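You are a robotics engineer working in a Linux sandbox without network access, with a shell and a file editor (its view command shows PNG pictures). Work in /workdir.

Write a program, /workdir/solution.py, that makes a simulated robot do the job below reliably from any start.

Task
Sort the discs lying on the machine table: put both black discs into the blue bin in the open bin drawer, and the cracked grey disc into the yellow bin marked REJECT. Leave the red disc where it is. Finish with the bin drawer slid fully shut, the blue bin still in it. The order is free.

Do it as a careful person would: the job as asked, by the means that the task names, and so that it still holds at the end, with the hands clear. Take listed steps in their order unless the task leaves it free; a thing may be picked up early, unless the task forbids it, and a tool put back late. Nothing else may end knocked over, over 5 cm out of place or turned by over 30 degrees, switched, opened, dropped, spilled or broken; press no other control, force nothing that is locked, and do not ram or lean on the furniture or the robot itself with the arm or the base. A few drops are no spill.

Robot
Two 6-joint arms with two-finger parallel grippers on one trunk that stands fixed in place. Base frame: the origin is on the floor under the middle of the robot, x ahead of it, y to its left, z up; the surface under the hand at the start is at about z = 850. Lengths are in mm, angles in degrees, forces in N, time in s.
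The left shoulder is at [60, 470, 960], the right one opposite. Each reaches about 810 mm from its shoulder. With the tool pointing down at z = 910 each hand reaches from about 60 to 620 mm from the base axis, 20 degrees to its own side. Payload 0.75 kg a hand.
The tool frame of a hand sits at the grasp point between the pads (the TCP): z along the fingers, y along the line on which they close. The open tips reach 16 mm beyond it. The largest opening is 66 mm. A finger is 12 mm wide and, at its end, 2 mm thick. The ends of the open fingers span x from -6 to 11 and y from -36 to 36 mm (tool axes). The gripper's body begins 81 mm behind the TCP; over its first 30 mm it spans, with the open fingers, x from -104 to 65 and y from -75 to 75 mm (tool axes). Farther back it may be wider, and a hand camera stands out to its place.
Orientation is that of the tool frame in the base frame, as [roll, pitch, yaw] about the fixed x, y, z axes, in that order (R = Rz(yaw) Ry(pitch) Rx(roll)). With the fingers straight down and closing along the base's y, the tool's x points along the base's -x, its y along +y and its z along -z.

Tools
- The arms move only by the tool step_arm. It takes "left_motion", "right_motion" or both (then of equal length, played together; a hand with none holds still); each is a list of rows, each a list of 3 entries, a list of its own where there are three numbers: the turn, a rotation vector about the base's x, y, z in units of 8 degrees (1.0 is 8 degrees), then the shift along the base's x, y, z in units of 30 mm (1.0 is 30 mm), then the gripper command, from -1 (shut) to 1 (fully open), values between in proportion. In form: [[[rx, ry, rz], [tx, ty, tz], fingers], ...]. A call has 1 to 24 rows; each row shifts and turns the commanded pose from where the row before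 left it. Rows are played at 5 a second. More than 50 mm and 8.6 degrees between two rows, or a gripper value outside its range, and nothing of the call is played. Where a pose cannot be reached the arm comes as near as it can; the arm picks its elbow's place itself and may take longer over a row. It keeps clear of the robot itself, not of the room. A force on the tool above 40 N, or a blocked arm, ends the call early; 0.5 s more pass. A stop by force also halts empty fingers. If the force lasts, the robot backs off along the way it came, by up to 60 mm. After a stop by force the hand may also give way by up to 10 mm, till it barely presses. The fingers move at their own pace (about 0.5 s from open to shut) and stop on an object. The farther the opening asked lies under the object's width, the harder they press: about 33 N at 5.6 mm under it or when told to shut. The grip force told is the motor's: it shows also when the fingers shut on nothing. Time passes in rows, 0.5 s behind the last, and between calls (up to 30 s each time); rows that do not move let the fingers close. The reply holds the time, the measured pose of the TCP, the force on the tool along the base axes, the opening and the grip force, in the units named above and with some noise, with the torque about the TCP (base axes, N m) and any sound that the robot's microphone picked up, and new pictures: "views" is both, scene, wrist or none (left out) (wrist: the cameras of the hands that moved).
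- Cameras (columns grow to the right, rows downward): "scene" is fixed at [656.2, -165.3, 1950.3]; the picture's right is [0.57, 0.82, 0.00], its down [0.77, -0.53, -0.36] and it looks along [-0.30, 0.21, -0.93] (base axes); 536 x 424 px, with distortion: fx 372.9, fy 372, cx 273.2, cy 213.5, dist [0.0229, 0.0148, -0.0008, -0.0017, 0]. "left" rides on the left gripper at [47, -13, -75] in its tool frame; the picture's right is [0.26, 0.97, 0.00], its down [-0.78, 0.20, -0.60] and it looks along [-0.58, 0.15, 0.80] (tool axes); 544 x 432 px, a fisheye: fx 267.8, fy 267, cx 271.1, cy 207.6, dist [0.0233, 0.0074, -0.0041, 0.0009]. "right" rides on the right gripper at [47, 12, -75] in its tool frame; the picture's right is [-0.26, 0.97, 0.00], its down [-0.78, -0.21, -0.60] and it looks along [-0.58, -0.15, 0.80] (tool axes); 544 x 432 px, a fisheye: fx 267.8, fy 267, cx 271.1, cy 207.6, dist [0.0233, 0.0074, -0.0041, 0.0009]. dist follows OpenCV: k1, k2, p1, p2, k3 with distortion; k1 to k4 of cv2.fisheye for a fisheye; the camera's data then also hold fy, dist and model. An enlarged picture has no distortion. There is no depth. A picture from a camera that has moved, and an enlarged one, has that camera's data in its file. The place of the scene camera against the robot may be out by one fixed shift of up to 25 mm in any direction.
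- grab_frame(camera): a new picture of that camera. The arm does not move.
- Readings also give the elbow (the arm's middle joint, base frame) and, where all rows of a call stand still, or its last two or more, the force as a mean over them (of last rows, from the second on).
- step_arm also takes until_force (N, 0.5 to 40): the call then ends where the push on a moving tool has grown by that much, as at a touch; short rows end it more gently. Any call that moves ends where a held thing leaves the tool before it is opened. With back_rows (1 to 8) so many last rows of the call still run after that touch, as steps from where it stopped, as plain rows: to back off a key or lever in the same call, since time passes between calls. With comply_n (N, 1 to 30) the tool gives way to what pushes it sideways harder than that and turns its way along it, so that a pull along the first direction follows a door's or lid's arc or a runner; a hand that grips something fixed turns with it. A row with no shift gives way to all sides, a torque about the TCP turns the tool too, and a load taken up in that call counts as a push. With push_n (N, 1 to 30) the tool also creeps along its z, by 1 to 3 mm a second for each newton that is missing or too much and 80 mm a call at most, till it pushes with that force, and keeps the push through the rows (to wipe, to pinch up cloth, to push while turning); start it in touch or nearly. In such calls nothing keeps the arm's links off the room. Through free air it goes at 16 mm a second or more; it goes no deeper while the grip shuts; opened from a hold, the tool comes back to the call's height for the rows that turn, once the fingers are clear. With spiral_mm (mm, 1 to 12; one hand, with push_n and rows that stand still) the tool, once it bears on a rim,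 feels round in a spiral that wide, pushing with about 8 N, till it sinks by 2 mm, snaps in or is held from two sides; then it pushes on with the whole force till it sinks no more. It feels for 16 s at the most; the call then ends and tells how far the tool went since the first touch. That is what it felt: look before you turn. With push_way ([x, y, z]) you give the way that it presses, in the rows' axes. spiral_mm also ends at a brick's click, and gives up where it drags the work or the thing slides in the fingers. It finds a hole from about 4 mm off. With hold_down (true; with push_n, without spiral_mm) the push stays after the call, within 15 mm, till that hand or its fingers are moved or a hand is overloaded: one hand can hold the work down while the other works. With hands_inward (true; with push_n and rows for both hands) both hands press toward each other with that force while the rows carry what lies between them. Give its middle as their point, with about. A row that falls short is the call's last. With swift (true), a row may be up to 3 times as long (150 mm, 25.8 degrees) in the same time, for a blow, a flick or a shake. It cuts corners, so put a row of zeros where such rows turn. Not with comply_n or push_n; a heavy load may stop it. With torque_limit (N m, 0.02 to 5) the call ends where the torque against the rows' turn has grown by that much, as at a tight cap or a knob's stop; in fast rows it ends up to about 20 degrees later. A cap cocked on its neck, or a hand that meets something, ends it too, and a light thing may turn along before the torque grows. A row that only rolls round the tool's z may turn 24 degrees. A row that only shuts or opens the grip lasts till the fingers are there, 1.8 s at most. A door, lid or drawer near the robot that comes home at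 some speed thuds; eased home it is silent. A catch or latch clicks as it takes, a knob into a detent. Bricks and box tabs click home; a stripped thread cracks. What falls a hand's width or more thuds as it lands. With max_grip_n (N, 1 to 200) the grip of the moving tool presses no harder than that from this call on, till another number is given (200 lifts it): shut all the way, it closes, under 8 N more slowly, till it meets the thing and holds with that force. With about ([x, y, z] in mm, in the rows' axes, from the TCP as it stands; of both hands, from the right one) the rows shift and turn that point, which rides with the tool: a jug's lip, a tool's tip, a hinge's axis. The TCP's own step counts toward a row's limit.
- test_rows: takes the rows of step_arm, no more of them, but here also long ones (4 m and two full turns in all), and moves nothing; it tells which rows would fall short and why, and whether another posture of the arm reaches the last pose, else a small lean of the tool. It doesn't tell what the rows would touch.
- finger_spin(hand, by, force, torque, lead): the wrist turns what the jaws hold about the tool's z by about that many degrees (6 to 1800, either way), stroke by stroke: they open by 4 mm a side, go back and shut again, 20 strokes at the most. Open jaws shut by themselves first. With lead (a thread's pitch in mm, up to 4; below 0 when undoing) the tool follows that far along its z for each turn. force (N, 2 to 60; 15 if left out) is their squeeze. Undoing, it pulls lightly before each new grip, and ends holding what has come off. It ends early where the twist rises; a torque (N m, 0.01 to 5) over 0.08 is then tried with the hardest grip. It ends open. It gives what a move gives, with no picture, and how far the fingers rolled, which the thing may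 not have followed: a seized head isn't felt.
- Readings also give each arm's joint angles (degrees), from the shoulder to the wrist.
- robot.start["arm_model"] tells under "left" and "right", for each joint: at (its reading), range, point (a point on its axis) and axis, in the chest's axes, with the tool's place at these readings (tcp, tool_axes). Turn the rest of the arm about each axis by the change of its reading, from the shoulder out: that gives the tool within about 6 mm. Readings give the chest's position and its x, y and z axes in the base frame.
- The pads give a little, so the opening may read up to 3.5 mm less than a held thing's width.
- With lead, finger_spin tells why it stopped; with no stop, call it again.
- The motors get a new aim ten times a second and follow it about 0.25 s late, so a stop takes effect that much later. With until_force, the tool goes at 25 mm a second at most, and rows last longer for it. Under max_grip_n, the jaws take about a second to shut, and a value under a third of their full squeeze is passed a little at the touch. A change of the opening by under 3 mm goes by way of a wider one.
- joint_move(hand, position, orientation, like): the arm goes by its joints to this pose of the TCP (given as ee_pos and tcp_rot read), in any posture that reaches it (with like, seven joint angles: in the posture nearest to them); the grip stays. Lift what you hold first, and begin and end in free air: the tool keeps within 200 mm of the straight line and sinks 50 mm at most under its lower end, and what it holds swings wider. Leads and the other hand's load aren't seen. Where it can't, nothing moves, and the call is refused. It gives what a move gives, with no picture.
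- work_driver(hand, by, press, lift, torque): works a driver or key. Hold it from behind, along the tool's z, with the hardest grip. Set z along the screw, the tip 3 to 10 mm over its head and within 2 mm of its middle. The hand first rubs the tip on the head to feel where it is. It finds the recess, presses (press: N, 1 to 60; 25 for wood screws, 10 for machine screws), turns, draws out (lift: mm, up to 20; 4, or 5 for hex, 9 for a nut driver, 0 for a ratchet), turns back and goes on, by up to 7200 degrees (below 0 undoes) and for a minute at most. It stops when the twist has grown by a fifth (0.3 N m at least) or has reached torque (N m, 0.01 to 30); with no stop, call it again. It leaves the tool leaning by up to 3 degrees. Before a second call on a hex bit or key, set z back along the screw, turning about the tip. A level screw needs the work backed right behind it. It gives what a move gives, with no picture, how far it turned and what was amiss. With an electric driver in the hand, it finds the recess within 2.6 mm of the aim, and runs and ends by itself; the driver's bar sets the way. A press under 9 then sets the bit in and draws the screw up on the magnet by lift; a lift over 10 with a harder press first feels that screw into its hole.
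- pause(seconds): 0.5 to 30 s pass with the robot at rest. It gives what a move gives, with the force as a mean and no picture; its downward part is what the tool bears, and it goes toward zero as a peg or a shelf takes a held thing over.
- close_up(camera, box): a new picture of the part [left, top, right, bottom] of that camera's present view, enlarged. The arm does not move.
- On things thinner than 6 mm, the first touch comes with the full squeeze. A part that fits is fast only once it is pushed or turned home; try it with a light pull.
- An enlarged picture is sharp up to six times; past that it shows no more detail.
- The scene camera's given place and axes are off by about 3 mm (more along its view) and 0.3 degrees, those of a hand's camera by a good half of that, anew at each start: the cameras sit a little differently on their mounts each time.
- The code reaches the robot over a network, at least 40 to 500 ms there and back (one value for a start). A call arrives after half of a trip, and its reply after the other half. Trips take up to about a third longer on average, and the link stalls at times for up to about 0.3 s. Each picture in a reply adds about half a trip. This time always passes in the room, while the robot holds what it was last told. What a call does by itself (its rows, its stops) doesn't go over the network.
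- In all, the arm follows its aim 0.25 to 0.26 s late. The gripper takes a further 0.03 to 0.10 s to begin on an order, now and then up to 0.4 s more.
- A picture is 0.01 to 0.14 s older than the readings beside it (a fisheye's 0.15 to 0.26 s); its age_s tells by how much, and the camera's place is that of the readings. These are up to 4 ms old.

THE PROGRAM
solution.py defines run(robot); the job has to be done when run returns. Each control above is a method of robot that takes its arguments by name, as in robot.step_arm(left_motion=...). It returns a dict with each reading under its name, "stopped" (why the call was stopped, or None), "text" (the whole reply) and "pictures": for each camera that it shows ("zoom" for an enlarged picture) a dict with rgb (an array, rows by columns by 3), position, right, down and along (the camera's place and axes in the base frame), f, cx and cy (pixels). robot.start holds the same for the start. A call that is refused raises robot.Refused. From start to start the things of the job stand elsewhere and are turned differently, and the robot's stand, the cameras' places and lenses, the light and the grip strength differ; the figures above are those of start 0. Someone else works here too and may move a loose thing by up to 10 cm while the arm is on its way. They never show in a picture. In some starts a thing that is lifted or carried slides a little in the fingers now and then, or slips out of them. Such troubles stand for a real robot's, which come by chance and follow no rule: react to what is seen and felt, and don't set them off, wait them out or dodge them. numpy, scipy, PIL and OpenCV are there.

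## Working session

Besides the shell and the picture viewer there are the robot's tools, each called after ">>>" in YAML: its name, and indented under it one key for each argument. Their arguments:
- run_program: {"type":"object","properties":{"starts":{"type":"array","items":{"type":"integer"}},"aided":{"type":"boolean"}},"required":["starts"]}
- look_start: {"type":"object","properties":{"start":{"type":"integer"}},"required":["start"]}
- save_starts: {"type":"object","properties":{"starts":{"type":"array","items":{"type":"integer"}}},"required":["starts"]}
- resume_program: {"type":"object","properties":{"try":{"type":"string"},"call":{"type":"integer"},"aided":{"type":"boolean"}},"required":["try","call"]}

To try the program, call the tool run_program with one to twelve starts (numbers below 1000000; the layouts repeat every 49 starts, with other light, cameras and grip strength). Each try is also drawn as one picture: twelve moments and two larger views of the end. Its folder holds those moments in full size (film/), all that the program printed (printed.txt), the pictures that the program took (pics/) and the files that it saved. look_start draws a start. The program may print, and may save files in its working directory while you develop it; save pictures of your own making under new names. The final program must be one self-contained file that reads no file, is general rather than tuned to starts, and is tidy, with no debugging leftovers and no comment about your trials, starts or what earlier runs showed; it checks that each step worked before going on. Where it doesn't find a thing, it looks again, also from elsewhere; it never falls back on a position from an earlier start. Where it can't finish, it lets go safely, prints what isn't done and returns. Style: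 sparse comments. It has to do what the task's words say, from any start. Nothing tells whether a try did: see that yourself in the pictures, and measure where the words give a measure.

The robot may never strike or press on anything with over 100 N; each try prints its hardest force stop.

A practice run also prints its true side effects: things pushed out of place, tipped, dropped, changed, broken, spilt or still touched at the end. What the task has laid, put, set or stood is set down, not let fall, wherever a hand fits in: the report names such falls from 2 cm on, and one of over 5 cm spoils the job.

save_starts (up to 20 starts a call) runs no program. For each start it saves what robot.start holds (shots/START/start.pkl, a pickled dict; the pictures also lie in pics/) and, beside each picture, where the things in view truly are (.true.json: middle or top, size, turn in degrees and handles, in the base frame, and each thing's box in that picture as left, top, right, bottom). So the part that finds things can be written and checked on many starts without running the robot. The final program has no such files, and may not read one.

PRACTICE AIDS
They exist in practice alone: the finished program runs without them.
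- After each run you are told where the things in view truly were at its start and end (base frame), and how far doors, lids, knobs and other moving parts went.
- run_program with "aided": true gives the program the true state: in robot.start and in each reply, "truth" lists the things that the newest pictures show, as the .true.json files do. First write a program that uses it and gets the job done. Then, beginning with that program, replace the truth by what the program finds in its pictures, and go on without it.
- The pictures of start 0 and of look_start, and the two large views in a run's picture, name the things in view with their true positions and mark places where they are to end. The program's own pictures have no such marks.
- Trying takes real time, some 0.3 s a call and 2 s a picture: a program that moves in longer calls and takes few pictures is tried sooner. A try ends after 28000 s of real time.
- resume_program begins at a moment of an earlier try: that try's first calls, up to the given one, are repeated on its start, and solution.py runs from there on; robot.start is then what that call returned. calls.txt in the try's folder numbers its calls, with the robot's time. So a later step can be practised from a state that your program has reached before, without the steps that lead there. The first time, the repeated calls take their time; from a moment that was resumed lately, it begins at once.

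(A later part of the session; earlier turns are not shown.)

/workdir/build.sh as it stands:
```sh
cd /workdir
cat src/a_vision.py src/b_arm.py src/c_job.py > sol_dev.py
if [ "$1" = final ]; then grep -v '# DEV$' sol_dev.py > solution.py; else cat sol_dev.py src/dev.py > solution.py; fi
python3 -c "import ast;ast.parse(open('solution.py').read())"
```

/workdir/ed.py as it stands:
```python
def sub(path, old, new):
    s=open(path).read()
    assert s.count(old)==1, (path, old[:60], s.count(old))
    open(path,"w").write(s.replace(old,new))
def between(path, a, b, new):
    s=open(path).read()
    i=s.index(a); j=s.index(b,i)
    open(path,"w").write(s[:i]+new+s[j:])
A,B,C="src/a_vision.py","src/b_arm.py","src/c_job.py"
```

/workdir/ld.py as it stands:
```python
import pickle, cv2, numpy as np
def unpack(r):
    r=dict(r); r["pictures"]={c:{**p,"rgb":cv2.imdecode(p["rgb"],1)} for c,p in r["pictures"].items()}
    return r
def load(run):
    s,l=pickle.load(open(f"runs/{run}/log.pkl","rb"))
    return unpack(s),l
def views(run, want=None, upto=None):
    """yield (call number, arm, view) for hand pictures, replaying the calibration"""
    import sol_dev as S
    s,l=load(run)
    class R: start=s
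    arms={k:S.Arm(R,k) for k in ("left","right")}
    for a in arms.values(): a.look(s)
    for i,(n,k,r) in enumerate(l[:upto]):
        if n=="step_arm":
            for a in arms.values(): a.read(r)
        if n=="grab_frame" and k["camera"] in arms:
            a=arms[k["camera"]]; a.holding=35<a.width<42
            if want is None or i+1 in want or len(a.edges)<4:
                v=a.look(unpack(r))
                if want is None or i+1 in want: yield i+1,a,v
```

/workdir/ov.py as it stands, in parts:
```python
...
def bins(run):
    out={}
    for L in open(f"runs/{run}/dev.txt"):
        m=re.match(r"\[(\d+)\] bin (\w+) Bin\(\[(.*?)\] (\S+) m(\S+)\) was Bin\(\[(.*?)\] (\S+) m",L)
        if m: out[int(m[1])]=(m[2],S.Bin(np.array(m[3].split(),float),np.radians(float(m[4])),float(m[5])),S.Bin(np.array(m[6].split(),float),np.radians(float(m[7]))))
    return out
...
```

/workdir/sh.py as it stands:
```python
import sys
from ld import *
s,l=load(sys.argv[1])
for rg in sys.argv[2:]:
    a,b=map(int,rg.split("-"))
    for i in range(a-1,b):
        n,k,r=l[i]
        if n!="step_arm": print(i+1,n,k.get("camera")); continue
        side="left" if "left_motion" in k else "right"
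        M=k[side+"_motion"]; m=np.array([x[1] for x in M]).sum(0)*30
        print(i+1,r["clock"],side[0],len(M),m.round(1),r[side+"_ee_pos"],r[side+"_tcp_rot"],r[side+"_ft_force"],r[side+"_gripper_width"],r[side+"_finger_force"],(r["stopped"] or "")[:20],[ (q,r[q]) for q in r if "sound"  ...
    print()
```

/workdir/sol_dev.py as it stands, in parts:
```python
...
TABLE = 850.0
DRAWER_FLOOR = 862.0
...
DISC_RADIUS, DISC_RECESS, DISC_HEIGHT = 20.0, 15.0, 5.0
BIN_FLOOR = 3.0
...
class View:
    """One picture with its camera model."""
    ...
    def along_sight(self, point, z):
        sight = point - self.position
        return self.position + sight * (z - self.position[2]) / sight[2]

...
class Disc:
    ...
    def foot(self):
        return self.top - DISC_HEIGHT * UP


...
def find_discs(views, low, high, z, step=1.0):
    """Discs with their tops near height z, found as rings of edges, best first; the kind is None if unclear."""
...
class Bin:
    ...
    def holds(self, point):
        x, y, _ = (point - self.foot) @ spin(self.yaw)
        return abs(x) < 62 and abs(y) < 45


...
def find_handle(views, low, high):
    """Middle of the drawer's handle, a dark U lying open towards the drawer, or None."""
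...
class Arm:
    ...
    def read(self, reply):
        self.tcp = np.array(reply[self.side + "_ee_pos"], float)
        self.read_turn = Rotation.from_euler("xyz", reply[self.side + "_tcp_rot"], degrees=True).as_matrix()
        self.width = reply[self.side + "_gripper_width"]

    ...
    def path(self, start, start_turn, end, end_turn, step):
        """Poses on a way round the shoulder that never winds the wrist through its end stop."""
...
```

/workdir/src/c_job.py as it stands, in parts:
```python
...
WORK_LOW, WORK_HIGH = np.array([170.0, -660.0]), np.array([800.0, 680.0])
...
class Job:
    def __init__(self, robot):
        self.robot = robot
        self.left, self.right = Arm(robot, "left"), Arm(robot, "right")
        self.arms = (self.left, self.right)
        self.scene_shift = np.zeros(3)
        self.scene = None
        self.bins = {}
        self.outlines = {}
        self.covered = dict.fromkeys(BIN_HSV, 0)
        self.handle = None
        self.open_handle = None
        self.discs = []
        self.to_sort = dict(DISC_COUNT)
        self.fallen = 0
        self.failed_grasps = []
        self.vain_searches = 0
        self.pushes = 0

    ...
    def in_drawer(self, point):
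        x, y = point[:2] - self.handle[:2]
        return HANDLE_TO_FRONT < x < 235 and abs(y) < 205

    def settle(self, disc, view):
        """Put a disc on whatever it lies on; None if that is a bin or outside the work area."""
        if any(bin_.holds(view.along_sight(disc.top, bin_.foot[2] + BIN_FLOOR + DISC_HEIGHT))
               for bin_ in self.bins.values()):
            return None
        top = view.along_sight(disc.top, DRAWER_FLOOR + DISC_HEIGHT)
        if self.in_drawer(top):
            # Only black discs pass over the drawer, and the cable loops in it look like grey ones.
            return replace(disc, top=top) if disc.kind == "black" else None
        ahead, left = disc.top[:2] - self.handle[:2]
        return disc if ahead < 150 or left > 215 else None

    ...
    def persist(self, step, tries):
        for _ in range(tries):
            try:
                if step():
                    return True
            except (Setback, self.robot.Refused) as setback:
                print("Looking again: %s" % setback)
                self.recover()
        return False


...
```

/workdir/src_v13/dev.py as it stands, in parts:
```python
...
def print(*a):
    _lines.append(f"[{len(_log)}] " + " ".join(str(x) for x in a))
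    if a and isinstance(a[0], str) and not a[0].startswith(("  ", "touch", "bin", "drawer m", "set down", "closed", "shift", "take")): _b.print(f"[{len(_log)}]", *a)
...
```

>>> run_program:
  starts: [133,134,135,136,137,138,139,140,141,142,143,144]

```text
start 133: the program ran to its end; ended at 383 s after 292 calls; force stops 0; side effects: none; picture: runs/027_start133/film.png
truly, at the start (base frame, mm): black disc middle [422.0, 18.0, 852.0], turned -121.0 degrees; blue bin middle [664.0, 337.0, 902.0], turned -90.0 degrees; black disc middle [360.0, 163.0, 852.0], turned 66.0 degrees; grey disc middle [287.0, -205.0, 852.0], turned -150.0 degrees; parts bin middle [492.0, -280.0, 889.0], turned -15.0 degrees; bin drawer middle [649.0, 200.0, 884.0], slid to 170.0 (shut 0.0, open 170.0); red disc middle [315.0, 400.0, 852.0], turned -90.0 degrees
truly, at the end (base frame, mm): black disc middle [839.0, 341.0, 872.0], turned 179.0 degrees; blue bin middle [834.0, 337.0, 902.0], turned -90.0 degrees; black disc middle [838.0, 339.0, 867.0], turned 6.0 degrees; grey disc middle [483.0, -283.0, 855.0], turned 167.0 degrees; parts bin middle [490.0, -280.0, 889.0], turned -15.0 degrees; bin drawer middle [819.0, 200.0, 884.0], slid to -0.0 (shut 0.0, open 170.0); red disc middle [315.0, 400.0, 852.0], turned -90.0 degrees
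truly, parts that move: bin drawer slides from 0 (shut) to 170 (open) mm: 170 at the start, 0 to 170 on the way, -0 at the end; suction pen button slides from 0 (shut) to 3 (open) mm: -0 at the start, -0 to -0 on the way, -0 at the end; top machine drawer slides from 0 (shut) to 360 (open) mm: 0 at the start, 0 to 0 on the way, 0 at the end; lower machine drawer slides from 0 (shut) to 360 (open) mm: 0 at the start, 0 to 0 on the way, 0 at the end; upper locking lever turns from 0 (shut) to 42 (open) degrees: -0 at the start, -0 to -0 on the way, -0 at the end; lower locking lever turns from 0 (shut) to 36 (open) degrees: 0 at the start, 0 to 0 on the way, 0 at the end
[292] Done: the discs are sorted and the drawer is shut.

start 134: the program ran to its end; ended at 541 s after 296 calls; force stops 0; side effects: none; picture: runs/027_start134/film.png
truly, at the start (base frame, mm): black disc middle [280.0, -68.0, 852.0], turned 60.0 degrees; blue bin middle [663.0, 337.0, 902.0], turned -90.0 degrees; black disc middle [459.0, 193.0, 852.0], turned 4.0 degrees; grey disc middle [423.0, -171.0, 852.0], turned 94.0 degrees; parts bin middle [474.0, -395.0, 889.0], turned 175.0 degrees; bin drawer middle [649.0, 200.0, 884.0], slid to 170.0 (shut 0.0, open 170.0); red disc middle [362.0, 326.0, 852.0], turned -90.0 degrees
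truly, at the end (base frame, mm): black disc middle [833.0, 341.0, 872.0], turned -2.0 degrees; blue bin middle [834.0, 337.0, 902.0], turned -90.0 degrees; black disc middle [839.0, 339.0, 867.0], turned -86.0 degrees; grey disc middle [469.0, -394.0, 855.0], turned 74.0 degrees; parts bin middle [472.0, -396.0, 889.0], turned 175.0 degrees; bin drawer middle [819.0, 200.0, 884.0], slid to -0.0 (shut 0.0, open 170.0)
truly, parts that move: bin drawer slides from 0 (shut) to 170 (open) mm: 170 at the start, 0 to 170 on the way, -0 at the end; top machine drawer slides from 0 (shut) to 360 (open) mm: 0 at the start, 0 to 0 on the way, 0 at the end; suction pen button slides from 0 (shut) to 3 (open) mm: -0 at the start, -0 to -0 on the way, -0 at the end; upper locking lever turns from 0 (shut) to 42 (open) degrees: -0 at the start, -0 to -0 on the way, -0 at the end; lower locking lever turns from 0 (shut) to 36 (open) degrees: 0 at the start, 0 to 0 on the way, 0 at the end; second cupboard door turns from 0 (shut) to 110 (open) degrees: 0 at the start, 0 to 0 on the way, 0 at the end
[296] Done: the discs are sorted and the drawer is shut.

start 135: the program ran to its end; ended at 402 s after 324 calls; force stops 2, the hardest at 40 N; side effects: none; picture: runs/027_start135/film.png
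truly, at the start (base frame, mm): black disc middle [344.0, 206.0, 852.0], turned -35.0 degrees; blue bin middle [655.0, 334.0, 902.0], turned 90.0 degrees; black disc middle [341.0, 307.0, 852.0], turned 171.0 degrees; grey disc middle [365.0, -190.0, 852.0], turned -26.0 degrees; parts bin middle [496.0, -133.0, 889.0], turned 40.0 degrees; bin drawer middle [649.0, 200.0, 884.0], slid to 170.0 (shut 0.0, open 170.0); red disc middle [394.0, 400.0, 852.0], turned -90.0 degrees
truly, at the end (base frame, mm): black disc middle [837.0, 335.0, 872.0], turned -110.0 degrees; blue bin middle [822.0, 334.0, 902.0], turned 90.0 degrees; black disc middle [842.0, 335.0, 867.0], turned 96.0 degrees; grey disc middle [494.0, -137.0, 855.0], turned 0.0 degrees; parts bin middle [495.0, -133.0, 889.0], turned 40.0 degrees; bin drawer middle [819.0, 200.0, 884.0], slid to -0.0 (shut 0.0, open 170.0); red disc middle [394.0, 400.0, 852.0], turned -90.0 degrees
truly, parts that move: bin drawer slides from 0 (shut) to 170 (open) mm: 170 at the start, 0 to 170 on the way, -0 at the end; top machine drawer slides from 0 (shut) to 360 (open) mm: 0 at the start, 0 to 0 on the way, 0 at the end; suction pen button slides from 0 (shut) to 3 (open) mm: -0 at the start, -0 to -0 on the way, -0 at the end; upper locking lever turns from 0 (shut) to 42 (open) degrees: -0 at the start, -0 to -0 on the way, -0 at the end; lower locking lever turns from 0 (shut) to 36 (open) degrees: 0 at the start, 0 to 0 on the way, 0 at the end
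[163] STOP stopped in row 1 (left hand): the force on the tool passed its limit at 40 N (the readings are from after the stop); the commanded pose is now the mea
[314] STOP stopped in row 1 (left hand): the force on the tool passed its limit at 40 N (the readings are from after the stop); the commanded pose is now the mea
[324] Done: the discs are sorted and the drawer is shut.

start 136: the program ran to its end; ended at 711 s after 381 calls; force stops 1, the hardest at 40 N; side effects: stock black was dropped, not set down; black disc was let fall 7 cm into its place; picture: runs/027_start136/film.png
truly, at the start (base frame, mm): black disc middle [425.0, 180.0, 852.0], turned 174.0 degrees; blue bin middle [713.0, 337.0, 902.0], turned -90.0 degrees; black disc middle [341.0, 304.0, 852.0], turned -10.0 degrees; grey disc middle [343.0, 104.0, 852.0], turned -178.0 degrees; parts bin middle [498.0, -135.0, 889.0], turned 16.0 degrees; bin drawer middle [699.0, 200.0, 884.0], slid to 170.0 (shut 0.0, open 170.0); red disc middle [412.0, 525.0, 852.0], turned -90.0 degrees
truly, at the end (base frame, mm): black disc middle [778.0, 349.0, 871.0], turned 22.0 degrees; blue bin middle [883.0, 337.0, 902.0], turned -90.0 degrees; black disc middle [900.0, 342.0, 867.0], turned -86.0 degrees; grey disc middle [460.0, -47.0, 855.0], turned 128.0 degrees; parts bin middle [465.0, -44.0, 889.0], turned 22.0 degrees; bin drawer middle [869.0, 200.0, 884.0], slid to -0.0 (shut 0.0, open 170.0); red disc middle [412.0, 525.0, 852.0], turned -90.0 degrees
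truly, parts that move: bin drawer slides from 0 (shut) to 170 (open) mm: 170 at the start, 0 to 170 on the way, -0 at the end; top machine drawer slides from 0 (shut) to 360 (open) mm: 0 at the start, 0 to 0 on the way, 0 at the end; suction pen button slides from 0 (shut) to 3 (open) mm: -0 at the start, -0 to -0 on the way, -0 at the end; upper locking lever turns from 0 (shut) to 42 (open) degrees: -0 at the start, -0 to -0 on the way, -0 at the end; lower locking lever turns from 0 (shut) to 36 (open) degrees: 0 at the start, 0 to 0 on the way, 0 at the end; first cupboard door turns from 0 (shut) to 110 (open) degrees: 0 at the start, 0 to 0 on the way, 0 at the end; second cupboard door turns from 0 (shut) to 110 (open) degrees: 0 at the start, 0 to 0 on the way, 0 at the end
[36] Looking again: the yellow bin has been moved
[186] STOP stopped in row 15 (left hand): the held thing left the tool; the commanded pose is now the measured one
[187] Looking again: the disc slipped out of the fingers
[371] STOP stopped in row 1 (left hand): the force on the tool passed its limit at 40 N (the readings are from after the stop); the commanded pose is now the mea
[381] Not done: 1 black disc(s) not seen in the blue bin

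start 137: the program ran to its end; ended at 400 s after 305 calls; force stops 2, the hardest at 40 N; side effects: none; picture: runs/027_start137/film.png
truly, at the start (base frame, mm): black disc middle [339.0, 88.0, 852.0], turned -141.0 degrees; blue bin middle [663.0, 287.0, 902.0], turned -90.0 degrees; black disc middle [322.0, 426.0, 852.0], turned 60.0 degrees; grey disc middle [424.0, -92.0, 852.0], turned -177.0 degrees; parts bin middle [457.0, -245.0, 889.0], turned 132.0 degrees; bin drawer middle [649.0, 150.0, 884.0], slid to 170.0 (shut 0.0, open 170.0); red disc middle [362.0, 497.0, 852.0], turned -90.0 degrees
truly, at the end (base frame, mm): black disc middle [847.0, 299.0, 867.0], turned 158.0 degrees; blue bin middle [833.0, 287.0, 902.0], turned -90.0 degrees; black disc middle [842.0, 290.0, 872.0], turned -30.0 degrees; grey disc middle [454.0, -240.0, 855.0], turned 110.0 degrees; parts bin middle [457.0, -245.0, 889.0], turned 131.0 degrees; bin drawer middle [819.0, 150.0, 884.0], slid to -0.0 (shut 0.0, open 170.0); red disc middle [362.0, 497.0, 852.0], turned -90.0 degrees
truly, parts that move: bin drawer slides from 0 (shut) to 170 (open) mm: 170 at the start, 0 to 170 on the way, -0 at the end; top machine drawer slides from 0 (shut) to 360 (open) mm: 0 at the start, 0 to 0 on the way, 0 at the end; suction pen button slides from 0 (shut) to 3 (open) mm: -0 at the start, -0 to -0 on the way, -0 at the end; upper locking lever turns from 0 (shut) to 42 (open) degrees: -0 at the start, -0 to -0 on the way, -0 at the end; lower locking lever turns from 0 (shut) to 36 (open) degrees: 0 at the start, 0 to 0 on the way, 0 at the end
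[240] STOP stopped in row 1 (left hand): the force on the tool passed its limit at 40 N (the readings are from after the stop); the commanded pose is now the mea
[295] STOP stopped in row 1 (left hand): the force on the tool passed its limit at 40 N (the readings are from after the stop); the commanded pose is now the mea
[305] Done: the discs are sorted and the drawer is shut.

start 138: the program ran to its end; ended at 400 s after 300 calls; force stops 1, the hardest at 40 N; side effects: none; picture: runs/027_start138/film.png
truly, at the start (base frame, mm): black disc middle [308.0, 54.0, 852.0], turned 152.0 degrees; blue bin middle [713.0, 337.0, 902.0], turned -90.0 degrees; black disc middle [440.0, 200.0, 852.0], turned -39.0 degrees; grey disc middle [406.0, -4.0, 852.0], turned -144.0 degrees; parts bin middle [494.0, -361.0, 889.0], turned 15.0 degrees; bin drawer middle [699.0, 200.0, 884.0], slid to 170.0 (shut 0.0, open 170.0); red disc middle [412.0, 362.0, 852.0], turned -90.0 degrees
truly, at the end (base frame, mm): black disc middle [900.0, 343.0, 867.0], turned 95.0 degrees; blue bin middle [884.0, 337.0, 902.0], turned -90.0 degrees; black disc middle [900.0, 342.0, 872.0], turned -113.0 degrees; grey disc middle [492.0, -366.0, 855.0], turned -159.0 degrees; parts bin middle [493.0, -361.0, 889.0], turned 15.0 degrees; bin drawer middle [869.0, 200.0, 884.0], slid to -0.0 (shut 0.0, open 170.0)
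truly, parts that move: bin drawer slides from 0 (shut) to 170 (open) mm: 170 at the start, 0 to 170 on the way, -0 at the end; top machine drawer slides from 0 (shut) to 360 (open) mm: 0 at the start, 0 to 0 on the way, 0 at the end; suction pen button slides from 0 (shut) to 3 (open) mm: -0 at the start, -0 to -0 on the way, -0 at the end; upper locking lever turns from 0 (shut) to 42 (open) degrees: -0 at the start, -0 to -0 on the way, -0 at the end; lower locking lever turns from 0 (shut) to 36 (open) degrees: 0 at the start, 0 to 0 on the way, 0 at the end; second cupboard door turns from 0 (shut) to 110 (open) degrees: 0 at the start, 0 to 0 on the way, 0 at the end
[290] STOP stopped in row 1 (left hand): the force on the tool passed its limit at 40 N (the readings are from after the stop); the commanded pose is now the mea
[300] Done: the discs are sorted and the drawer is shut.

start 139: the program ran to its end; ended at 419 s after 302 calls; force stops 1, the hardest at 40 N; side effects: none; picture: runs/027_start139/film.png
truly, at the start (base frame, mm): black disc middle [511.0, 165.0, 852.0], turned 94.0 degrees; blue bin middle [713.0, 387.0, 902.0], turned -90.0 degrees; black disc middle [500.0, 370.0, 852.0], turned -107.0 degrees; grey disc middle [494.0, -69.0, 852.0], turned -98.0 degrees; parts bin middle [520.0, -189.0, 889.0], turned -39.0 degrees; bin drawer middle [699.0, 250.0, 884.0], slid to 170.0 (shut 0.0, open 170.0); red disc middle [530.0, 450.0, 852.0], turned -90.0 degrees
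truly, at the end (base frame, mm): black disc middle [862.0, 394.0, 867.0], turned -178.0 degrees; blue bin middle [880.0, 387.0, 902.0], turned -90.0 degrees; black disc middle [913.0, 394.0, 867.0], turned 17.0 degrees; grey disc middle [513.0, -184.0, 855.0], turned -107.0 degrees; parts bin middle [520.0, -189.0, 889.0], turned -39.0 degrees; bin drawer middle [869.0, 250.0, 884.0], slid to -0.0 (shut 0.0, open 170.0)
truly, parts that move: bin drawer slides from 0 (shut) to 170 (open) mm: 170 at the start, 0 to 170 on the way, -0 at the end; top machine drawer slides from 0 (shut) to 360 (open) mm: 0 at the start, 0 to 0 on the way, 0 at the end; suction pen button slides from 0 (shut) to 3 (open) mm: -0 at the start, -0 to -0 on the way, -0 at the end; upper locking lever turns from 0 (shut) to 42 (open) degrees: -0 at the start, -0 to -0 on the way, -0 at the end; lower locking lever turns from 0 (shut) to 36 (open) degrees: 0 at the start, 0 to 0 on the way, 0 at the end
[292] STOP stopped in row 1 (left hand): the force on the tool passed its limit at 40 N (the readings are from after the stop); the commanded pose is now the mea
[302] Done: the discs are sorted and the drawer is shut.

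start 140: the program ran to its end; ended at 402 s after 308 calls; force stops 1, the hardest at 40 N; side effects: none; picture: runs/027_start140/film.png
truly, at the start (base frame, mm): black disc middle [341.0, 144.0, 852.0], turned -138.0 degrees; blue bin middle [713.0, 387.0, 902.0], turned -90.0 degrees; black disc middle [539.0, 429.0, 852.0], turned -64.0 degrees; grey disc middle [427.0, 109.0, 852.0], turned -30.0 degrees; parts bin middle [517.0, -121.0, 889.0], turned -107.0 degrees; bin drawer middle [699.0, 250.0, 884.0], slid to 170.0 (shut 0.0, open 170.0); red disc middle [412.0, 532.0, 852.0], turned -90.0 degrees
truly, at the end (base frame, mm): black disc middle [904.0, 393.0, 867.0], turned 162.0 degrees; blue bin middle [884.0, 387.0, 902.0], turned -90.0 degrees; black disc middle [903.0, 393.0, 872.0], turned -154.0 degrees; grey disc middle [519.0, -129.0, 855.0], turned 11.0 degrees; parts bin middle [523.0, -117.0, 889.0], turned -107.0 degrees; bin drawer middle [869.0, 250.0, 884.0], slid to -0.0 (shut 0.0, open 170.0); red disc middle [412.0, 532.0, 852.0], turned -90.0 degrees
truly, parts that move: bin drawer slides from 0 (shut) to 170 (open) mm: 170 at the start, 0 to 170 on the way, -0 at the end; top machine drawer slides from 0 (shut) to 360 (open) mm: 0 at the start, 0 to 0 on the way, 0 at the end; upper locking lever turns from 0 (shut) to 42 (open) degrees: -0 at the start, -0 to -0 on the way, -0 at the end; lower locking lever turns from 0 (shut) to 36 (open) degrees: 0 at the start, 0 to 0 on the way, 0 at the end; second cupboard door turns from 0 (shut) to 110 (open) degrees: 0 at the start, 0 to 0 on the way, 0 at the end; suction pen button slides from 0 (shut) to 3 (open) mm: -0 at the start, -0 to -0 on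 the way, -0 at the end
[298] STOP stopped in row 1 (left hand): the force on the tool passed its limit at 40 N (the readings are from after the stop); the commanded pose is now the mea
[308] Done: the discs are sorted and the drawer is shut.

start 141: the program ran to its end; ended at 423 s after 301 calls; force stops 1, the hardest at 40 N; side effects: none; picture: runs/027_start141/film.png
truly, at the start (base frame, mm): black disc middle [359.0, 70.0, 852.0], turned -32.0 degrees; blue bin middle [664.0, 337.0, 902.0], turned -90.0 degrees; black disc middle [381.0, 341.0, 852.0], turned -106.0 degrees; grey disc middle [480.0, -15.0, 852.0], turned 75.0 degrees; parts bin middle [473.0, -191.0, 889.0], turned -107.0 degrees; bin drawer middle [649.0, 200.0, 884.0], slid to 170.0 (shut 0.0, open 170.0); red disc middle [428.0, 400.0, 852.0], turned -90.0 degrees
truly, at the end (base frame, mm): black disc middle [839.0, 340.0, 867.0], turned -92.0 degrees; blue bin middle [831.0, 337.0, 902.0], turned -90.0 degrees; black disc middle [831.0, 335.0, 872.0], turned 179.0 degrees; grey disc middle [465.0, -196.0, 855.0], turned 116.0 degrees; parts bin middle [474.0, -190.0, 889.0], turned -107.0 degrees; bin drawer middle [819.0, 200.0, 884.0], slid to -0.0 (shut 0.0, open 170.0)
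truly, parts that move: bin drawer slides from 0 (shut) to 170 (open) mm: 170 at the start, 0 to 170 on the way, -0 at the end; suction pen button slides from 0 (shut) to 3 (open) mm: -0 at the start, -0 to -0 on the way, -0 at the end; top machine drawer slides from 0 (shut) to 360 (open) mm: 0 at the start, 0 to 0 on the way, 0 at the end; upper locking lever turns from 0 (shut) to 42 (open) degrees: -0 at the start, -0 to -0 on the way, -0 at the end; lower locking lever turns from 0 (shut) to 36 (open) degrees: 0 at the start, 0 to 0 on the way, 0 at the end
[232] STOP stopped in row 1 (left hand): the force on the tool passed its limit at 40 N (the readings are from after the stop); the commanded pose is now the mea
[301] Done: the discs are sorted and the drawer is shut.

start 142: the program ran to its end; ended at 599 s after 348 calls; force stops 0; side effects: none; picture: runs/027_start142/film.png
truly, at the start (base frame, mm): black disc middle [489.0, -111.0, 852.0], turned 170.0 degrees; blue bin middle [664.0, 337.0, 902.0], turned -90.0 degrees; black disc middle [417.0, 170.0, 852.0], turned 172.0 degrees; grey disc middle [340.0, -101.0, 852.0], turned -58.0 degrees; parts bin middle [497.0, -264.0, 889.0], turned 67.0 degrees; bin drawer middle [649.0, 200.0, 884.0], slid to 170.0 (shut 0.0, open 170.0); red disc middle [362.0, 252.0, 852.0], turned -90.0 degrees
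truly, at the end (base frame, mm): black disc middle [832.0, 340.0, 872.0], turned 127.0 degrees; blue bin middle [831.0, 337.0, 902.0], turned -90.0 degrees; black disc middle [837.0, 339.0, 867.0], turned 98.0 degrees; grey disc middle [496.0, -268.0, 855.0], turned -21.0 degrees; parts bin middle [497.0, -264.0, 889.0], turned 67.0 degrees; bin drawer middle [819.0, 200.0, 884.0], slid to -0.0 (shut 0.0, open 170.0)
truly, parts that move: bin drawer slides from 0 (shut) to 170 (open) mm: 170 at the start, 0 to 170 on the way, -0 at the end; top machine drawer slides from 0 (shut) to 360 (open) mm: 0 at the start, 0 to 0 on the way, 0 at the end; suction pen button slides from 0 (shut) to 3 (open) mm: -0 at the start, -0 to -0 on the way, -0 at the end; upper locking lever turns from 0 (shut) to 42 (open) degrees: -0 at the start, -0 to -0 on the way, -0 at the end; lower locking lever turns from 0 (shut) to 36 (open) degrees: 0 at the start, 0 to 0 on the way, 0 at the end; second cupboard door turns from 0 (shut) to 110 (open) degrees: 0 at the start, 0 to 0 on the way, 0 at the end
[348] Done: the discs are sorted and the drawer is shut.

start 143: the program ran to its end; ended at 559 s after 337 calls; force stops 1, the hardest at 40 N; side effects: none; picture: runs/027_start143/film.png
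truly, at the start (base frame, mm): black disc middle [543.0, 83.0, 852.0], turned -51.0 degrees; blue bin middle [713.0, 387.0, 902.0], turned -90.0 degrees; black disc middle [508.0, 316.0, 852.0], turned -11.0 degrees; grey disc middle [437.0, -7.0, 852.0], turned 13.0 degrees; parts bin middle [530.0, -183.0, 889.0], turned 173.0 degrees; bin drawer middle [699.0, 250.0, 884.0], slid to 170.0 (shut 0.0, open 170.0); red disc middle [525.0, 450.0, 852.0], turned -90.0 degrees
truly, at the end (base frame, mm): black disc middle [900.0, 398.0, 871.0], turned -139.0 degrees; blue bin middle [879.0, 390.0, 902.0], turned -88.0 degrees; black disc middle [869.0, 398.0, 867.0], turned -83.0 degrees; grey disc middle [518.0, -180.0, 855.0], turned -24.0 degrees; parts bin middle [530.0, -183.0, 889.0], turned 173.0 degrees; bin drawer middle [869.0, 250.0, 884.0], slid to -0.0 (shut 0.0, open 170.0)
truly, parts that move: bin drawer slides from 0 (shut) to 170 (open) mm: 170 at the start, 0 to 170 on the way, -0 at the end; top machine drawer slides from 0 (shut) to 360 (open) mm: 0 at the start, 0 to 0 on the way, 0 at the end; suction pen button slides from 0 (shut) to 3 (open) mm: -0 at the start, -0 to -0 on the way, -0 at the end; second cupboard door turns from 0 (shut) to 110 (open) degrees: 0 at the start, 0 to 0 on the way, 0 at the end; upper locking lever turns from 0 (shut) to 42 (open) degrees: -0 at the start, -0 to -0 on the way, -0 at the end; lower locking lever turns from 0 (shut) to 36 (open) degrees: 0 at the start, 0 to 0 on the way, 0 at the end
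[327] STOP stopped in row 1 (left hand): the force on the tool passed its limit at 40 N (the readings are from after the stop); the commanded pose is now the mea
[337] Done: the discs are sorted and the drawer is shut.

start 144: the program ran to its end; ended at 380 s after 283 calls; force stops 2, the hardest at 49 N; side effects: none; picture: runs/027_start144/film.png
truly, at the start (base frame, mm): black disc middle [445.0, 59.0, 852.0], turned -72.0 degrees; blue bin middle [663.0, 337.0, 902.0], turned -90.0 degrees; black disc middle [311.0, 441.0, 852.0], turned -49.0 degrees; grey disc middle [353.0, 43.0, 852.0], turned 142.0 degrees; parts bin middle [451.0, -194.0, 889.0], turned -84.0 degrees; bin drawer middle [649.0, 200.0, 884.0], slid to 170.0 (shut 0.0, open 170.0); red disc middle [362.0, 502.0, 852.0], turned -90.0 degrees
truly, at the end (base frame, mm): black disc middle [833.0, 343.0, 872.0], turned -132.0 degrees; blue bin middle [831.0, 336.0, 902.0], turned -90.0 degrees; black disc middle [838.0, 340.0, 867.0], turned -140.0 degrees; grey disc middle [447.0, -200.0, 855.0], turned -152.0 degrees; parts bin middle [452.0, -194.0, 889.0], turned -84.0 degrees; bin drawer middle [819.0, 200.0, 884.0], slid to -0.0 (shut 0.0, open 170.0); red disc middle [362.0, 502.0, 852.0], turned -90.0 degrees
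truly, parts that move: bin drawer slides from 0 (shut) to 170 (open) mm: 170 at the start, 0 to 170 on the way, -0 at the end; top machine drawer slides from 0 (shut) to 360 (open) mm: 0 at the start, 0 to 0 on the way, 0 at the end; suction pen button slides from 0 (shut) to 3 (open) mm: -0 at the start, -0 to -0 on the way, -0 at the end; upper locking lever turns from 0 (shut) to 42 (open) degrees: -0 at the start, -0 to -0 on the way, -0 at the end; lower locking lever turns from 0 (shut) to 36 (open) degrees: 0 at the start, 0 to 0 on the way, 0 at the end; first cupboard door turns from 0 (shut) to 110 (open) degrees: 0 at the start, 0 to 0 on the way, 0 at the end
[140] STOP stopped in row 1 (left hand): the force on the tool passed its limit at 49 N (the readings are from after the stop); the commanded pose is now the mea
[273] STOP stopped in row 1 (left hand): the force on the tool passed its limit at 40 N (the readings are from after the stop); the commanded pose is now the mea
[283] Done: the discs are sorted and the drawer is shut.
```

```bash
cd /workdir; grep -v "moved\|settle\|push\|carry\|lower" runs/027_start136/dev.txt | awk -F'[][]' '$2>=150' | cut -c1-300 | head -50; python3 sh.py 027_start136 183-190; ls runs/027_start136/pics | tail -70 | tr '\n' ' '
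```

```text
[161]   spot [black([425. 180. 848.] 0.70 s0.31)]
[165]   spot [black([425. 180. 849.] 0.79 s0.25)]
[174]   spot [black([425. 180. 851.] 0.77 s0.23)]
[174] touch miss [-2.6 -1.8 -3.8] tilt [ 0.1 -0.7  0.3] foot [425.2 180.4 845.7] lag [-0.5 -2.4 -4.7]
[175] closed 39.1
[186] STOP stopped in row 15 (left hand): the held thing left the tool; the commanded pose is now the measured one
[187] Looking again: the disc slipped out of the fingers
[196]   survey [547. 201. 886.] {'blue': Bin([707.8 335.8 862. ] -1.0 m0.96), 'yellow': Bin([462.9 -40.6 850. ] 111.1 m0.97)} [red([412. 521. 855.] 0.93 s0.92), grey([342. 106. 855.] 0.86 s0.50)]
[196]   choices [(32, 'left', 'grey', array([342., 106.]), array([ 0.,  0., -1.]), 64.0, True), (32, 'right', 'grey', array([342., 106.]), array([ 0.09,  0.33, -0.94]), 64.0, True)]
[196] take right grey [342. 106.] direct
[200] bin yellow Bin([464.6 -44.9 852.2] 111.1 m0.99) was Bin([462.9 -40.6 850. ] 111.1 m0.97)
[200] set down 5.015847536919995 [0.   0.   7.35] [ 0.04  0.1  -0.99] [-0.93 -0.36 -0.07]
[200]   way [[-130, 2, 32], [-118, 2, 33], [-108, 2, 43], [-98, 2, 53], [-88, 2, 57], [-82, 2, 57], [-80, 2, 59], [-59, 2, 59], [-38, 2, 59], [-36, 2, 57], [-28, 2, 57], [-12, 2, 41], [-2, 2, 40]]
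[226]   spot [grey([343. 103. 859.] 0.70 s0.92)]
[230]   spot [grey([344. 103. 859.] 0.79 s0.92)]
[241]   spot [grey([344. 104. 859.] 0.77 s0.98)]
[241] touch miss [-2.3  0.1  1.3] tilt [ 0.  -0.7 -0.2] foot [343.7 103.6 854. ] lag [3.7 1.1 0.7]
[242] closed 38.7
[253]   stepped True [ -0.     0.9  -33.31] 40.54179136392577 [-0.05 -0.15  0.29] [5.89 1.49 6.58]
[262]   covered 1336
[270]   survey [547. 201. 886.] {'blue': Bin([707.7 335.6 862. ] -1.1 m0.96), 'yellow': Bin([462.9 -40.5 850. ] 111.3 m0.97)} [red([412. 521. 855.] 0.93 s0.92)]
[304]   choices []
[310]   survey [547. 201. 886.] {'blue': Bin([707.8 335.8 862. ] -0.8 m0.96), 'yellow': Bin([462.9 -40.5 850. ] 111.2 m0.97)} [red([412. 521. 855.] 0.93 s0.92)]
[344]   choices []
[350]   survey [547. 201. 886.] {'blue': Bin([707.6 335.5 862. ] -0.9 m0.96), 'yellow': Bin([462.9 -40.5 850. ] 111.3 m0.97)} [red([412. 521. 855.] 0.93 s0.92)]
[371] STOP stopped in row 1 (left hand): the force on the tool passed its limit at 40 N (the readings are from after the stop); the commanded pose is now the mea
[381]   survey [715. 200. 886.] {'blue': Bin([875.7 334.5 862. ] 0.6 m0.95), 'yellow': Bin([462.9 -40.5 850. ] 111.2 m0.97)} [red([412. 521. 855.] 0.93 s0.91)]
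[381] Not done: 1 black disc(s) not seen in the blue bin
183 343.1 l 10 [15.1 59.2 -1.5] [493.4, 344.2, 898.2] [150.9, 5.0, 87.8] [14.7, -4.8, -3.3] 38.9 26.4  []
184 grab_frame scene
185 345.0 l 1 [-0.6  0.2 -0.3] [493.0, 346.1, 898.3] [150.3, 4.6, 87.5] [15.1, -4.8, -2.5] 38.9 26.0  []
186 348.7 l 19 [218.5  -2.4  12.6] [622.7, 344.6, 938.2] [151.4, 3.8, 88.2] [21.7, -4.4, 0.4] 0.0 20.6 stopped in row 15 (l []
187 350.5 l 2 [0. 0. 0.] [620.3, 344.5, 937.8] [151.3, 3.9, 88.2] [2.6, -0.3, -7.1] 44.9 0.1  []
188 352.3 l 4 [-35.7   6.3  60.8] [589.2, 350.4, 1004.9] [150.7, 4.0, 88.2] [18.8, -3.7, 0.7] 44.9 0.0  []
189 358.1 l 24 [-368.7  340.6   99. ] [221.2, 692.9, 1117.1] [175.5, 1.6, -131.7] [8.7, 10.1, 7.9] 44.9 0.0  []
190 359.5 l 2 [-33.5  -5.    8.2] [188.0, 688.3, 1126.4] [175.6, -0.3, -120.2] [6.6, 8.4, 5.8] 44.9 0.1  []

305_left.json 305_left.png 308_left.json 308_left.png 313_right.json 313_right.png 316_right.json 316_right.png 320_right.json 320_right.png 323_right.json 323_right.png 326_right.json 326_right.png 329_scene.json 329_scene.png 330_zoom.json 330_zoom.png 331_zoom.json 331_zoom.png 332_zoom.json 332_zoom.png 333_zoom.json 333_zoom.png 334_zoom.json 334_zoom.png 337_left.json 337_left.png 340_left.json 340_left.png 343_left.json 343_left.png 346_left.json 346_left.png 350_left.json 350_left.png 355_right.json 355_right.png 358_right.json 358_right.png 361_right.json 361_right.png 364_right.json 364_right.png 368_right.json 368_right.png 371_scene.json 371_scene.png 372_zoom.json 372_zoom.png 373_zoom.json 373_zoom.png 374_zoom.json 374_zoom.png 375_zoom.json 375_zoom.png 376_zoom.json 376_zoom.png 403_scene.json 403_scene.png 404_zoom.json 404_zoom.png 405_zoom.json 405_zoom.png 406_zoom.json 406_zoom.png 407_zoom.json 407_zoom.png 408_zoom.json 408_zoom.png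 
```

```bash
cd /workdir; python3 - <<'E'
from ld import *
s,l=load("027_start136")
ims=[]
for i in range(264,290):
    n,k,r=l[i]
    if r["pictures"]:
        c,p=next(iter(unpack(r)["pictures"].items())); print(i+1,n,k,p["rgb"].shape)
        if i+1 in (268,269,276,279) or (c=="left"): ims.append(cv2.resize(p["rgb"],(544,432)))
ims=ims[:9]
while len(ims)%3: ims.append(ims[0]*0)
cv2.imwrite("v.png",np.vstack([np.hstack(ims[i:i+3]) for i in range(0,len(ims),3)])[...,::-1])
E
```

```text
265 grab_frame {'camera': 'scene'} (424, 536, 3)
266 close_up {'camera': 'scene', 'box': [117, 60, 287, 226]} (421, 536, 3)
267 close_up {'camera': 'scene', 'box': [202, 119, 373, 290]} (421, 536, 3)
268 close_up {'camera': 'scene', 'box': [289, 179, 464, 356]} (421, 536, 3)
269 close_up {'camera': 'scene', 'box': [276, 277, 379, 387]} (421, 536, 3)
270 close_up {'camera': 'scene', 'box': [226, 149, 325, 247]} (421, 536, 3)
273 grab_frame {'camera': 'left'} (432, 544, 3)
276 grab_frame {'camera': 'left'} (432, 544, 3)
279 grab_frame {'camera': 'left'} (432, 544, 3)
282 grab_frame {'camera': 'left'} (432, 544, 3)
285 grab_frame {'camera': 'left'} (432, 544, 3)
290 grab_frame {'camera': 'right'} (432, 544, 3)
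```

View /workdir/v.png

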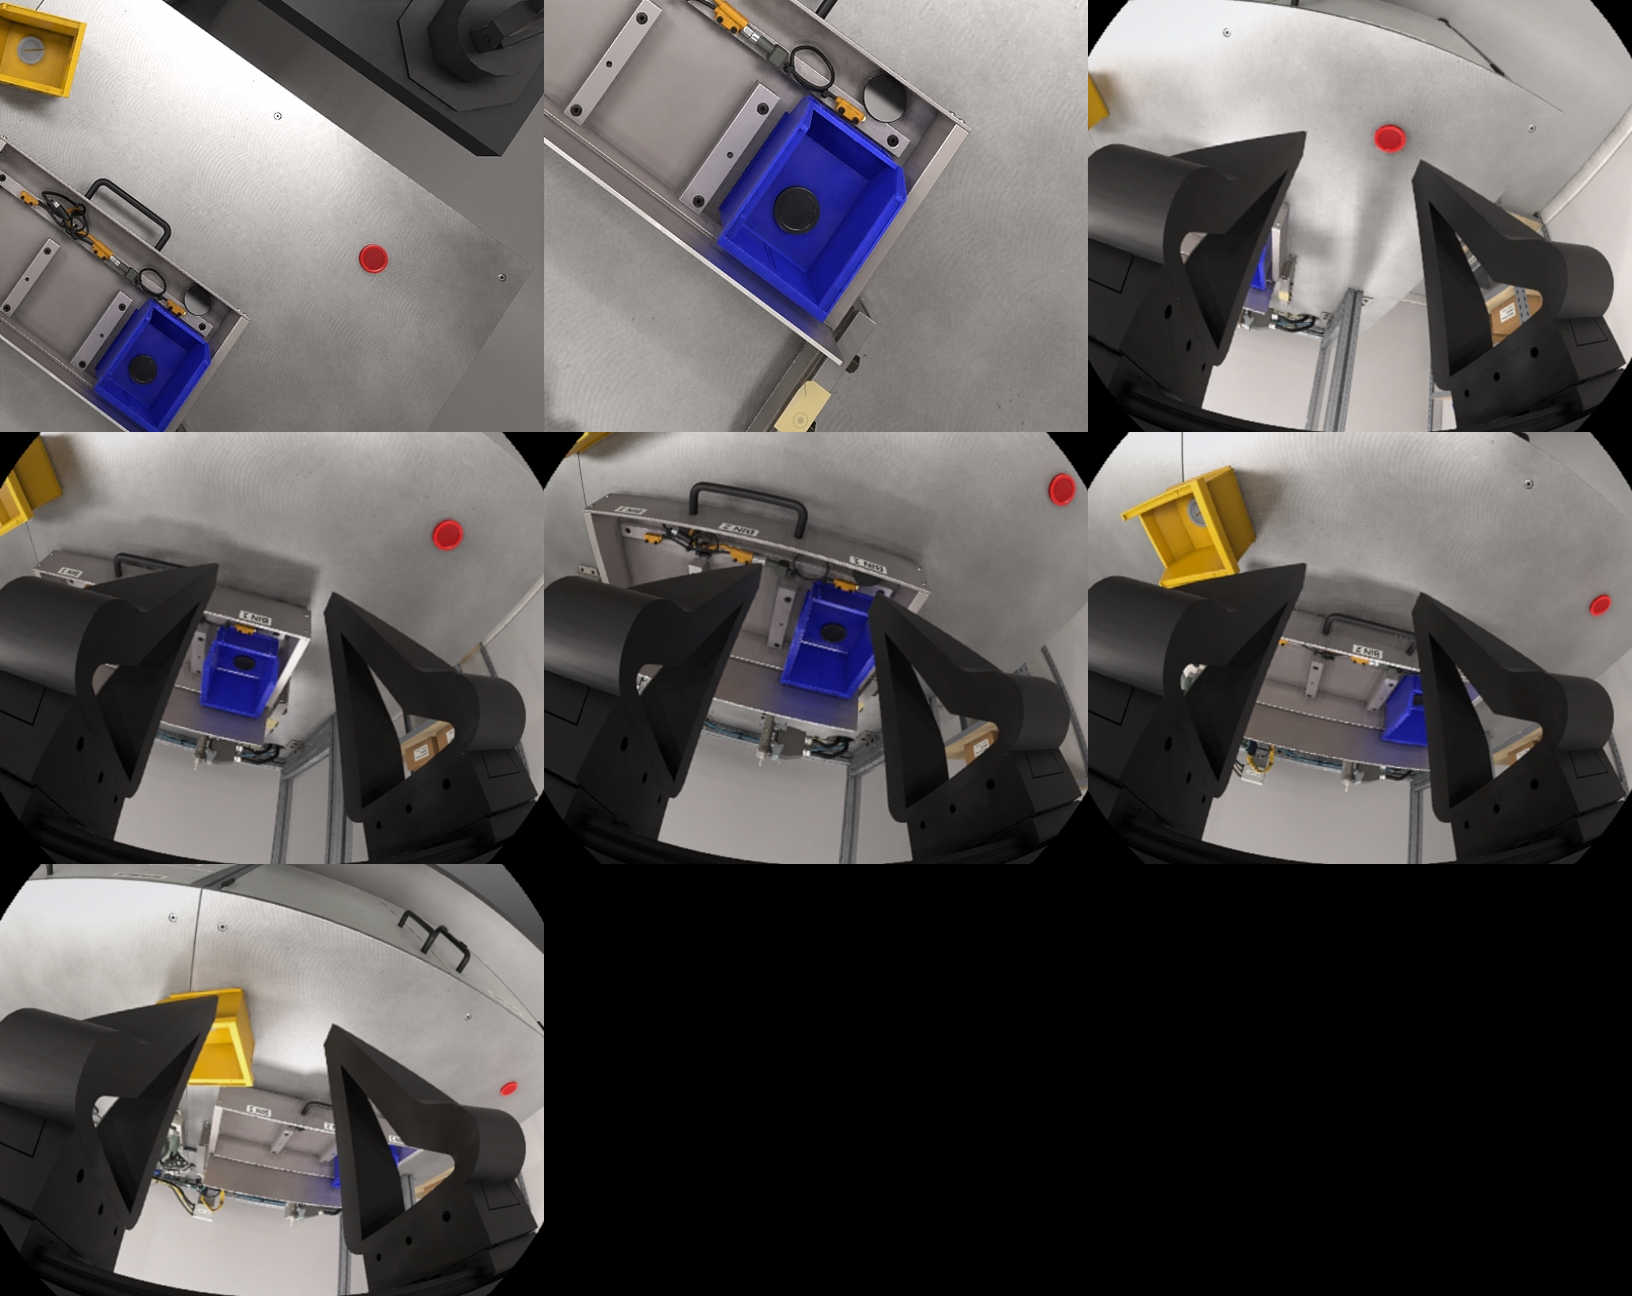

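```bash
cd /workdir; cat > t33.py <<'E'
import sys,glob,os
from ld import *
import sol_dev as S
from multiprocessing import Pool
np.set_printoptions(precision=0,suppress=True,linewidth=200)
def surveys(l):
    for i,(n,k,r) in enumerate(l[:-5]):
        if n=="grab_frame" and k["camera"]=="scene" and all(l[i+j][0]=="close_up" for j in (1,2,3,4,5)):
            yield i+1,[S.View(next(iter(unpack(l[i+j][2])["pictures"].values()))) for j in (1,2,3,0)]
def one(a):
    run,which=a
    s,l=load(run); out=[]
    for q,(i,V) in enumerate(surveys(l)):
        if q not in which: continue
        h=S.find_handle(V,(350,-300),(850,600))
        f=S.find_discs(V,h+[15,-225,0],h+[255,225,0],872)
        out.append(f"{run} {i} "+" ".join(f"{x.kind}{(x.top-h)[:2]} {x.score:.2f} s{x.shade:.2f}" for x in f))
    return out
if __name__=="__main__":
    R=[("027_start136",(1,3,4,5))]+[(os.path.basename(d),(0,)) for d in sorted(glob.glob("runs/02[0357]*")) if os.path.exists(d+"/log.pkl")]
    with Pool(2) as P:
        for o in P.imap(one,R): print("\n".join(o),flush=True)
E
timeout 570 python3 t33.py
```

```text
027_start136 21 None[78. 79.] 0.58 s1.23
027_start136 119 black[178. 138.] 0.85 s0.25 None[78. 79.] 0.58 s1.23
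027_start136 191 black[178. 138.] 0.85 s0.25 None[78. 79.] 0.59 s1.23 None[ 58. 147.] 0.57 s0.48
027_start136 265 black[178. 138.] 0.86 s0.25 None[78. 79.] 0.58 s1.23 None[ 58. 147.] 0.56 s0.47
020_start100 15 None[71. 83.] 0.56 s1.36 grey[ 15. -77.] 0.43 s1.07
020_start101 15 None[76. 82.] 0.65 s1.22
020_start102 15 grey[73. 84.] 0.61 s0.94 grey[ 67. -53.] 0.42 s0.50
020_start103 15 None[76. 80.] 0.55 s1.38 None[ 15. -74.] 0.44 s1.10 None[16. 78.] 0.42 s1.17
020_start111 15 None[77. 83.] 0.60 s1.10
020_start117 15 None[77. 82.] 0.59 s1.19
020_start119 15 None[72. 83.] 0.60 s1.39
020_start123 15 None[77. 82.] 0.53 s1.19
020_start125 15 None[76. 82.] 0.55 s0.97
020_start126 15 None[76. 80.] 0.56 s1.31 grey[ 16. -76.] 0.45 s1.07
020_start132 15 None[70. 83.] 0.63 s1.12
020_start99 15 None[71. 83.] 0.62 s1.04
023_start0 15 None[72. 85.] 0.51 s1.43 None[ 16. -74.] 0.44 s1.04
023_start15 15 None[76. 81.] 0.60 s1.12
023_start33 15 None[72. 84.] 0.57 s1.29
023_start36 15 None[78. 82.] 0.47 s1.26 None[ 17. -69.] 0.44 s0.87
023_start46 15 None[68. 84.] 0.62 s1.08 grey[ 63. -53.] 0.44 s0.50
023_start6 15 None[77. 83.] 0.68 s1.15 grey[ 67. -54.] 0.47 s0.51
025_start84 15 None[72. 83.] 0.57 s1.19
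025_start85 15 None[71. 82.] 0.69 s0.95
025_start86 15 None[72. 85.] 0.55 s1.20 None[ 15. -70.] 0.44 s0.81
025_start87 15 None[76. 82.] 0.55 s1.31 grey[252. 218.] 0.48 s0.70
025_start88 15 None[75. 82.] 0.51 s1.57 grey[254. 223.] 0.44 s0.52 None[ 17. -74.] 0.44 s1.59
025_start89 15 grey[69. 84.] 0.64 s0.96 grey[ 63. -53.] 0.43 s0.49
025_start90 15 None[75. 83.] 0.49 s1.04
025_start91 15 grey[72. 84.] 0.63 s0.90 grey[ 215. -225.] 0.45 s0.44
025_start92 15 None[73. 84.] 0.61 s1.23
025_start93 15 None[73. 84.] 0.56 s1.34
025_start94 15 None[70. 83.] 0.66 s0.99
025_start95 15 None[77. 82.] 0.57 s1.18 None[ 17. -74.] 0.42 s1.41
027_start133 15 None[71. 84.] 0.60 s1.07
027_start134 15 None[77. 82.] 0.57 s1.29 None[ 16. -79.] 0.45 s1.29
027_start135 15 None[72. 82.] 0.52 s1.04 grey[ 16. -74.] 0.43 s0.80
027_start136 15 None[76. 81.] 0.59 s1.29
027_start137 15 None[72. 84.] 0.59 s1.30
027_start138 15 None[77. 81.] 0.54 s1.39 grey[254. 224.] 0.44 s0.60
027_start139 15 None[77. 80.] 0.56 s1.40 None[ 15. -78.] 0.42 s1.36
027_start140 15 None[72. 84.] 0.63 s1.09 None[ 237. -222.] 0.43 s0.82
027_start141 15 None[71. 83.] 0.67 s1.10
027_start142 15 None[71. 84.] 0.53 s1.42 None[15. 79.] 0.43 s1.06
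027_start143 15 grey[254. 224.] 0.51 s0.57 None[79. 80.] 0.51 s1.21 grey[254. 209.] 0.48 s0.48
027_start144 15 None[76. 81.] 0.60 s1.12
```

```bash
cd /workdir && python3 - <<'E'
from ed import *
s=open(C).read()
a=s.index("    def settle(self, disc, view)"); b=s.index("    def survey")
s=s[:a]+'''    def locate(self, disc, view):
        """Put a disc on whatever it lies on; None if that is a bin, or if it is not a disc to be trusted."""
        if any(bin_.holds(view.along_sight(disc.top, bin_.foot[2] + BIN_FLOOR + DISC_HEIGHT))
               for bin_ in self.bins.values()):
            return None
        ahead, left = disc.top[:2] - self.handle[:2]
        top = view.along_sight(disc.top, DRAWER_FLOOR + DISC_HEIGHT)
        if not self.in_drawer(top):
            return disc if disc.kind and disc.score > 0.55 and (ahead < 150 or left > 215) else None
        # Only black discs pass over the drawer. Lying aslant they shine, and look like the cable loops in it.
        aslant = self.slipped and disc.kind != "red" and left > 100 and disc.score > 0.47
        return replace(disc, kind="black", top=top) if aslant or (disc.kind == "black" and disc.score > 0.55) else None

    def loose_discs(self, views, low=WORK_LOW, high=WORK_HIGH):
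        found = (self.locate(d, views[0]) for d in find_discs(views, low, high, TABLE + DISC_HEIGHT))
        return [d for d in found if d is not None]

'''+s[b:]
open(C,"w").write(s)
sub(C,"        self.fallen = 0\n","        self.slipped = False\n        self.slipped = 'left_gripper_width' in robot.start and robot.start['clock'] > 1  # DEV\n        self.fallen = 0\n")
sub(C,'''                print("Looking again: %s" % setback)
''','''                print("Looking again: %s" % setback)
                self.slipped |= isinstance(setback, Slip)
''')
E
bash build.sh; sed -n 186,192p runs/027_start136/calls.txt
```

```text
186 348.7 s step_arm
187 350.5 s step_arm
188 352.3 s step_arm
189 358.1 s step_arm
190 359.5 s step_arm
191 360.0 s grab_frame
192 360.7 s close_up
```

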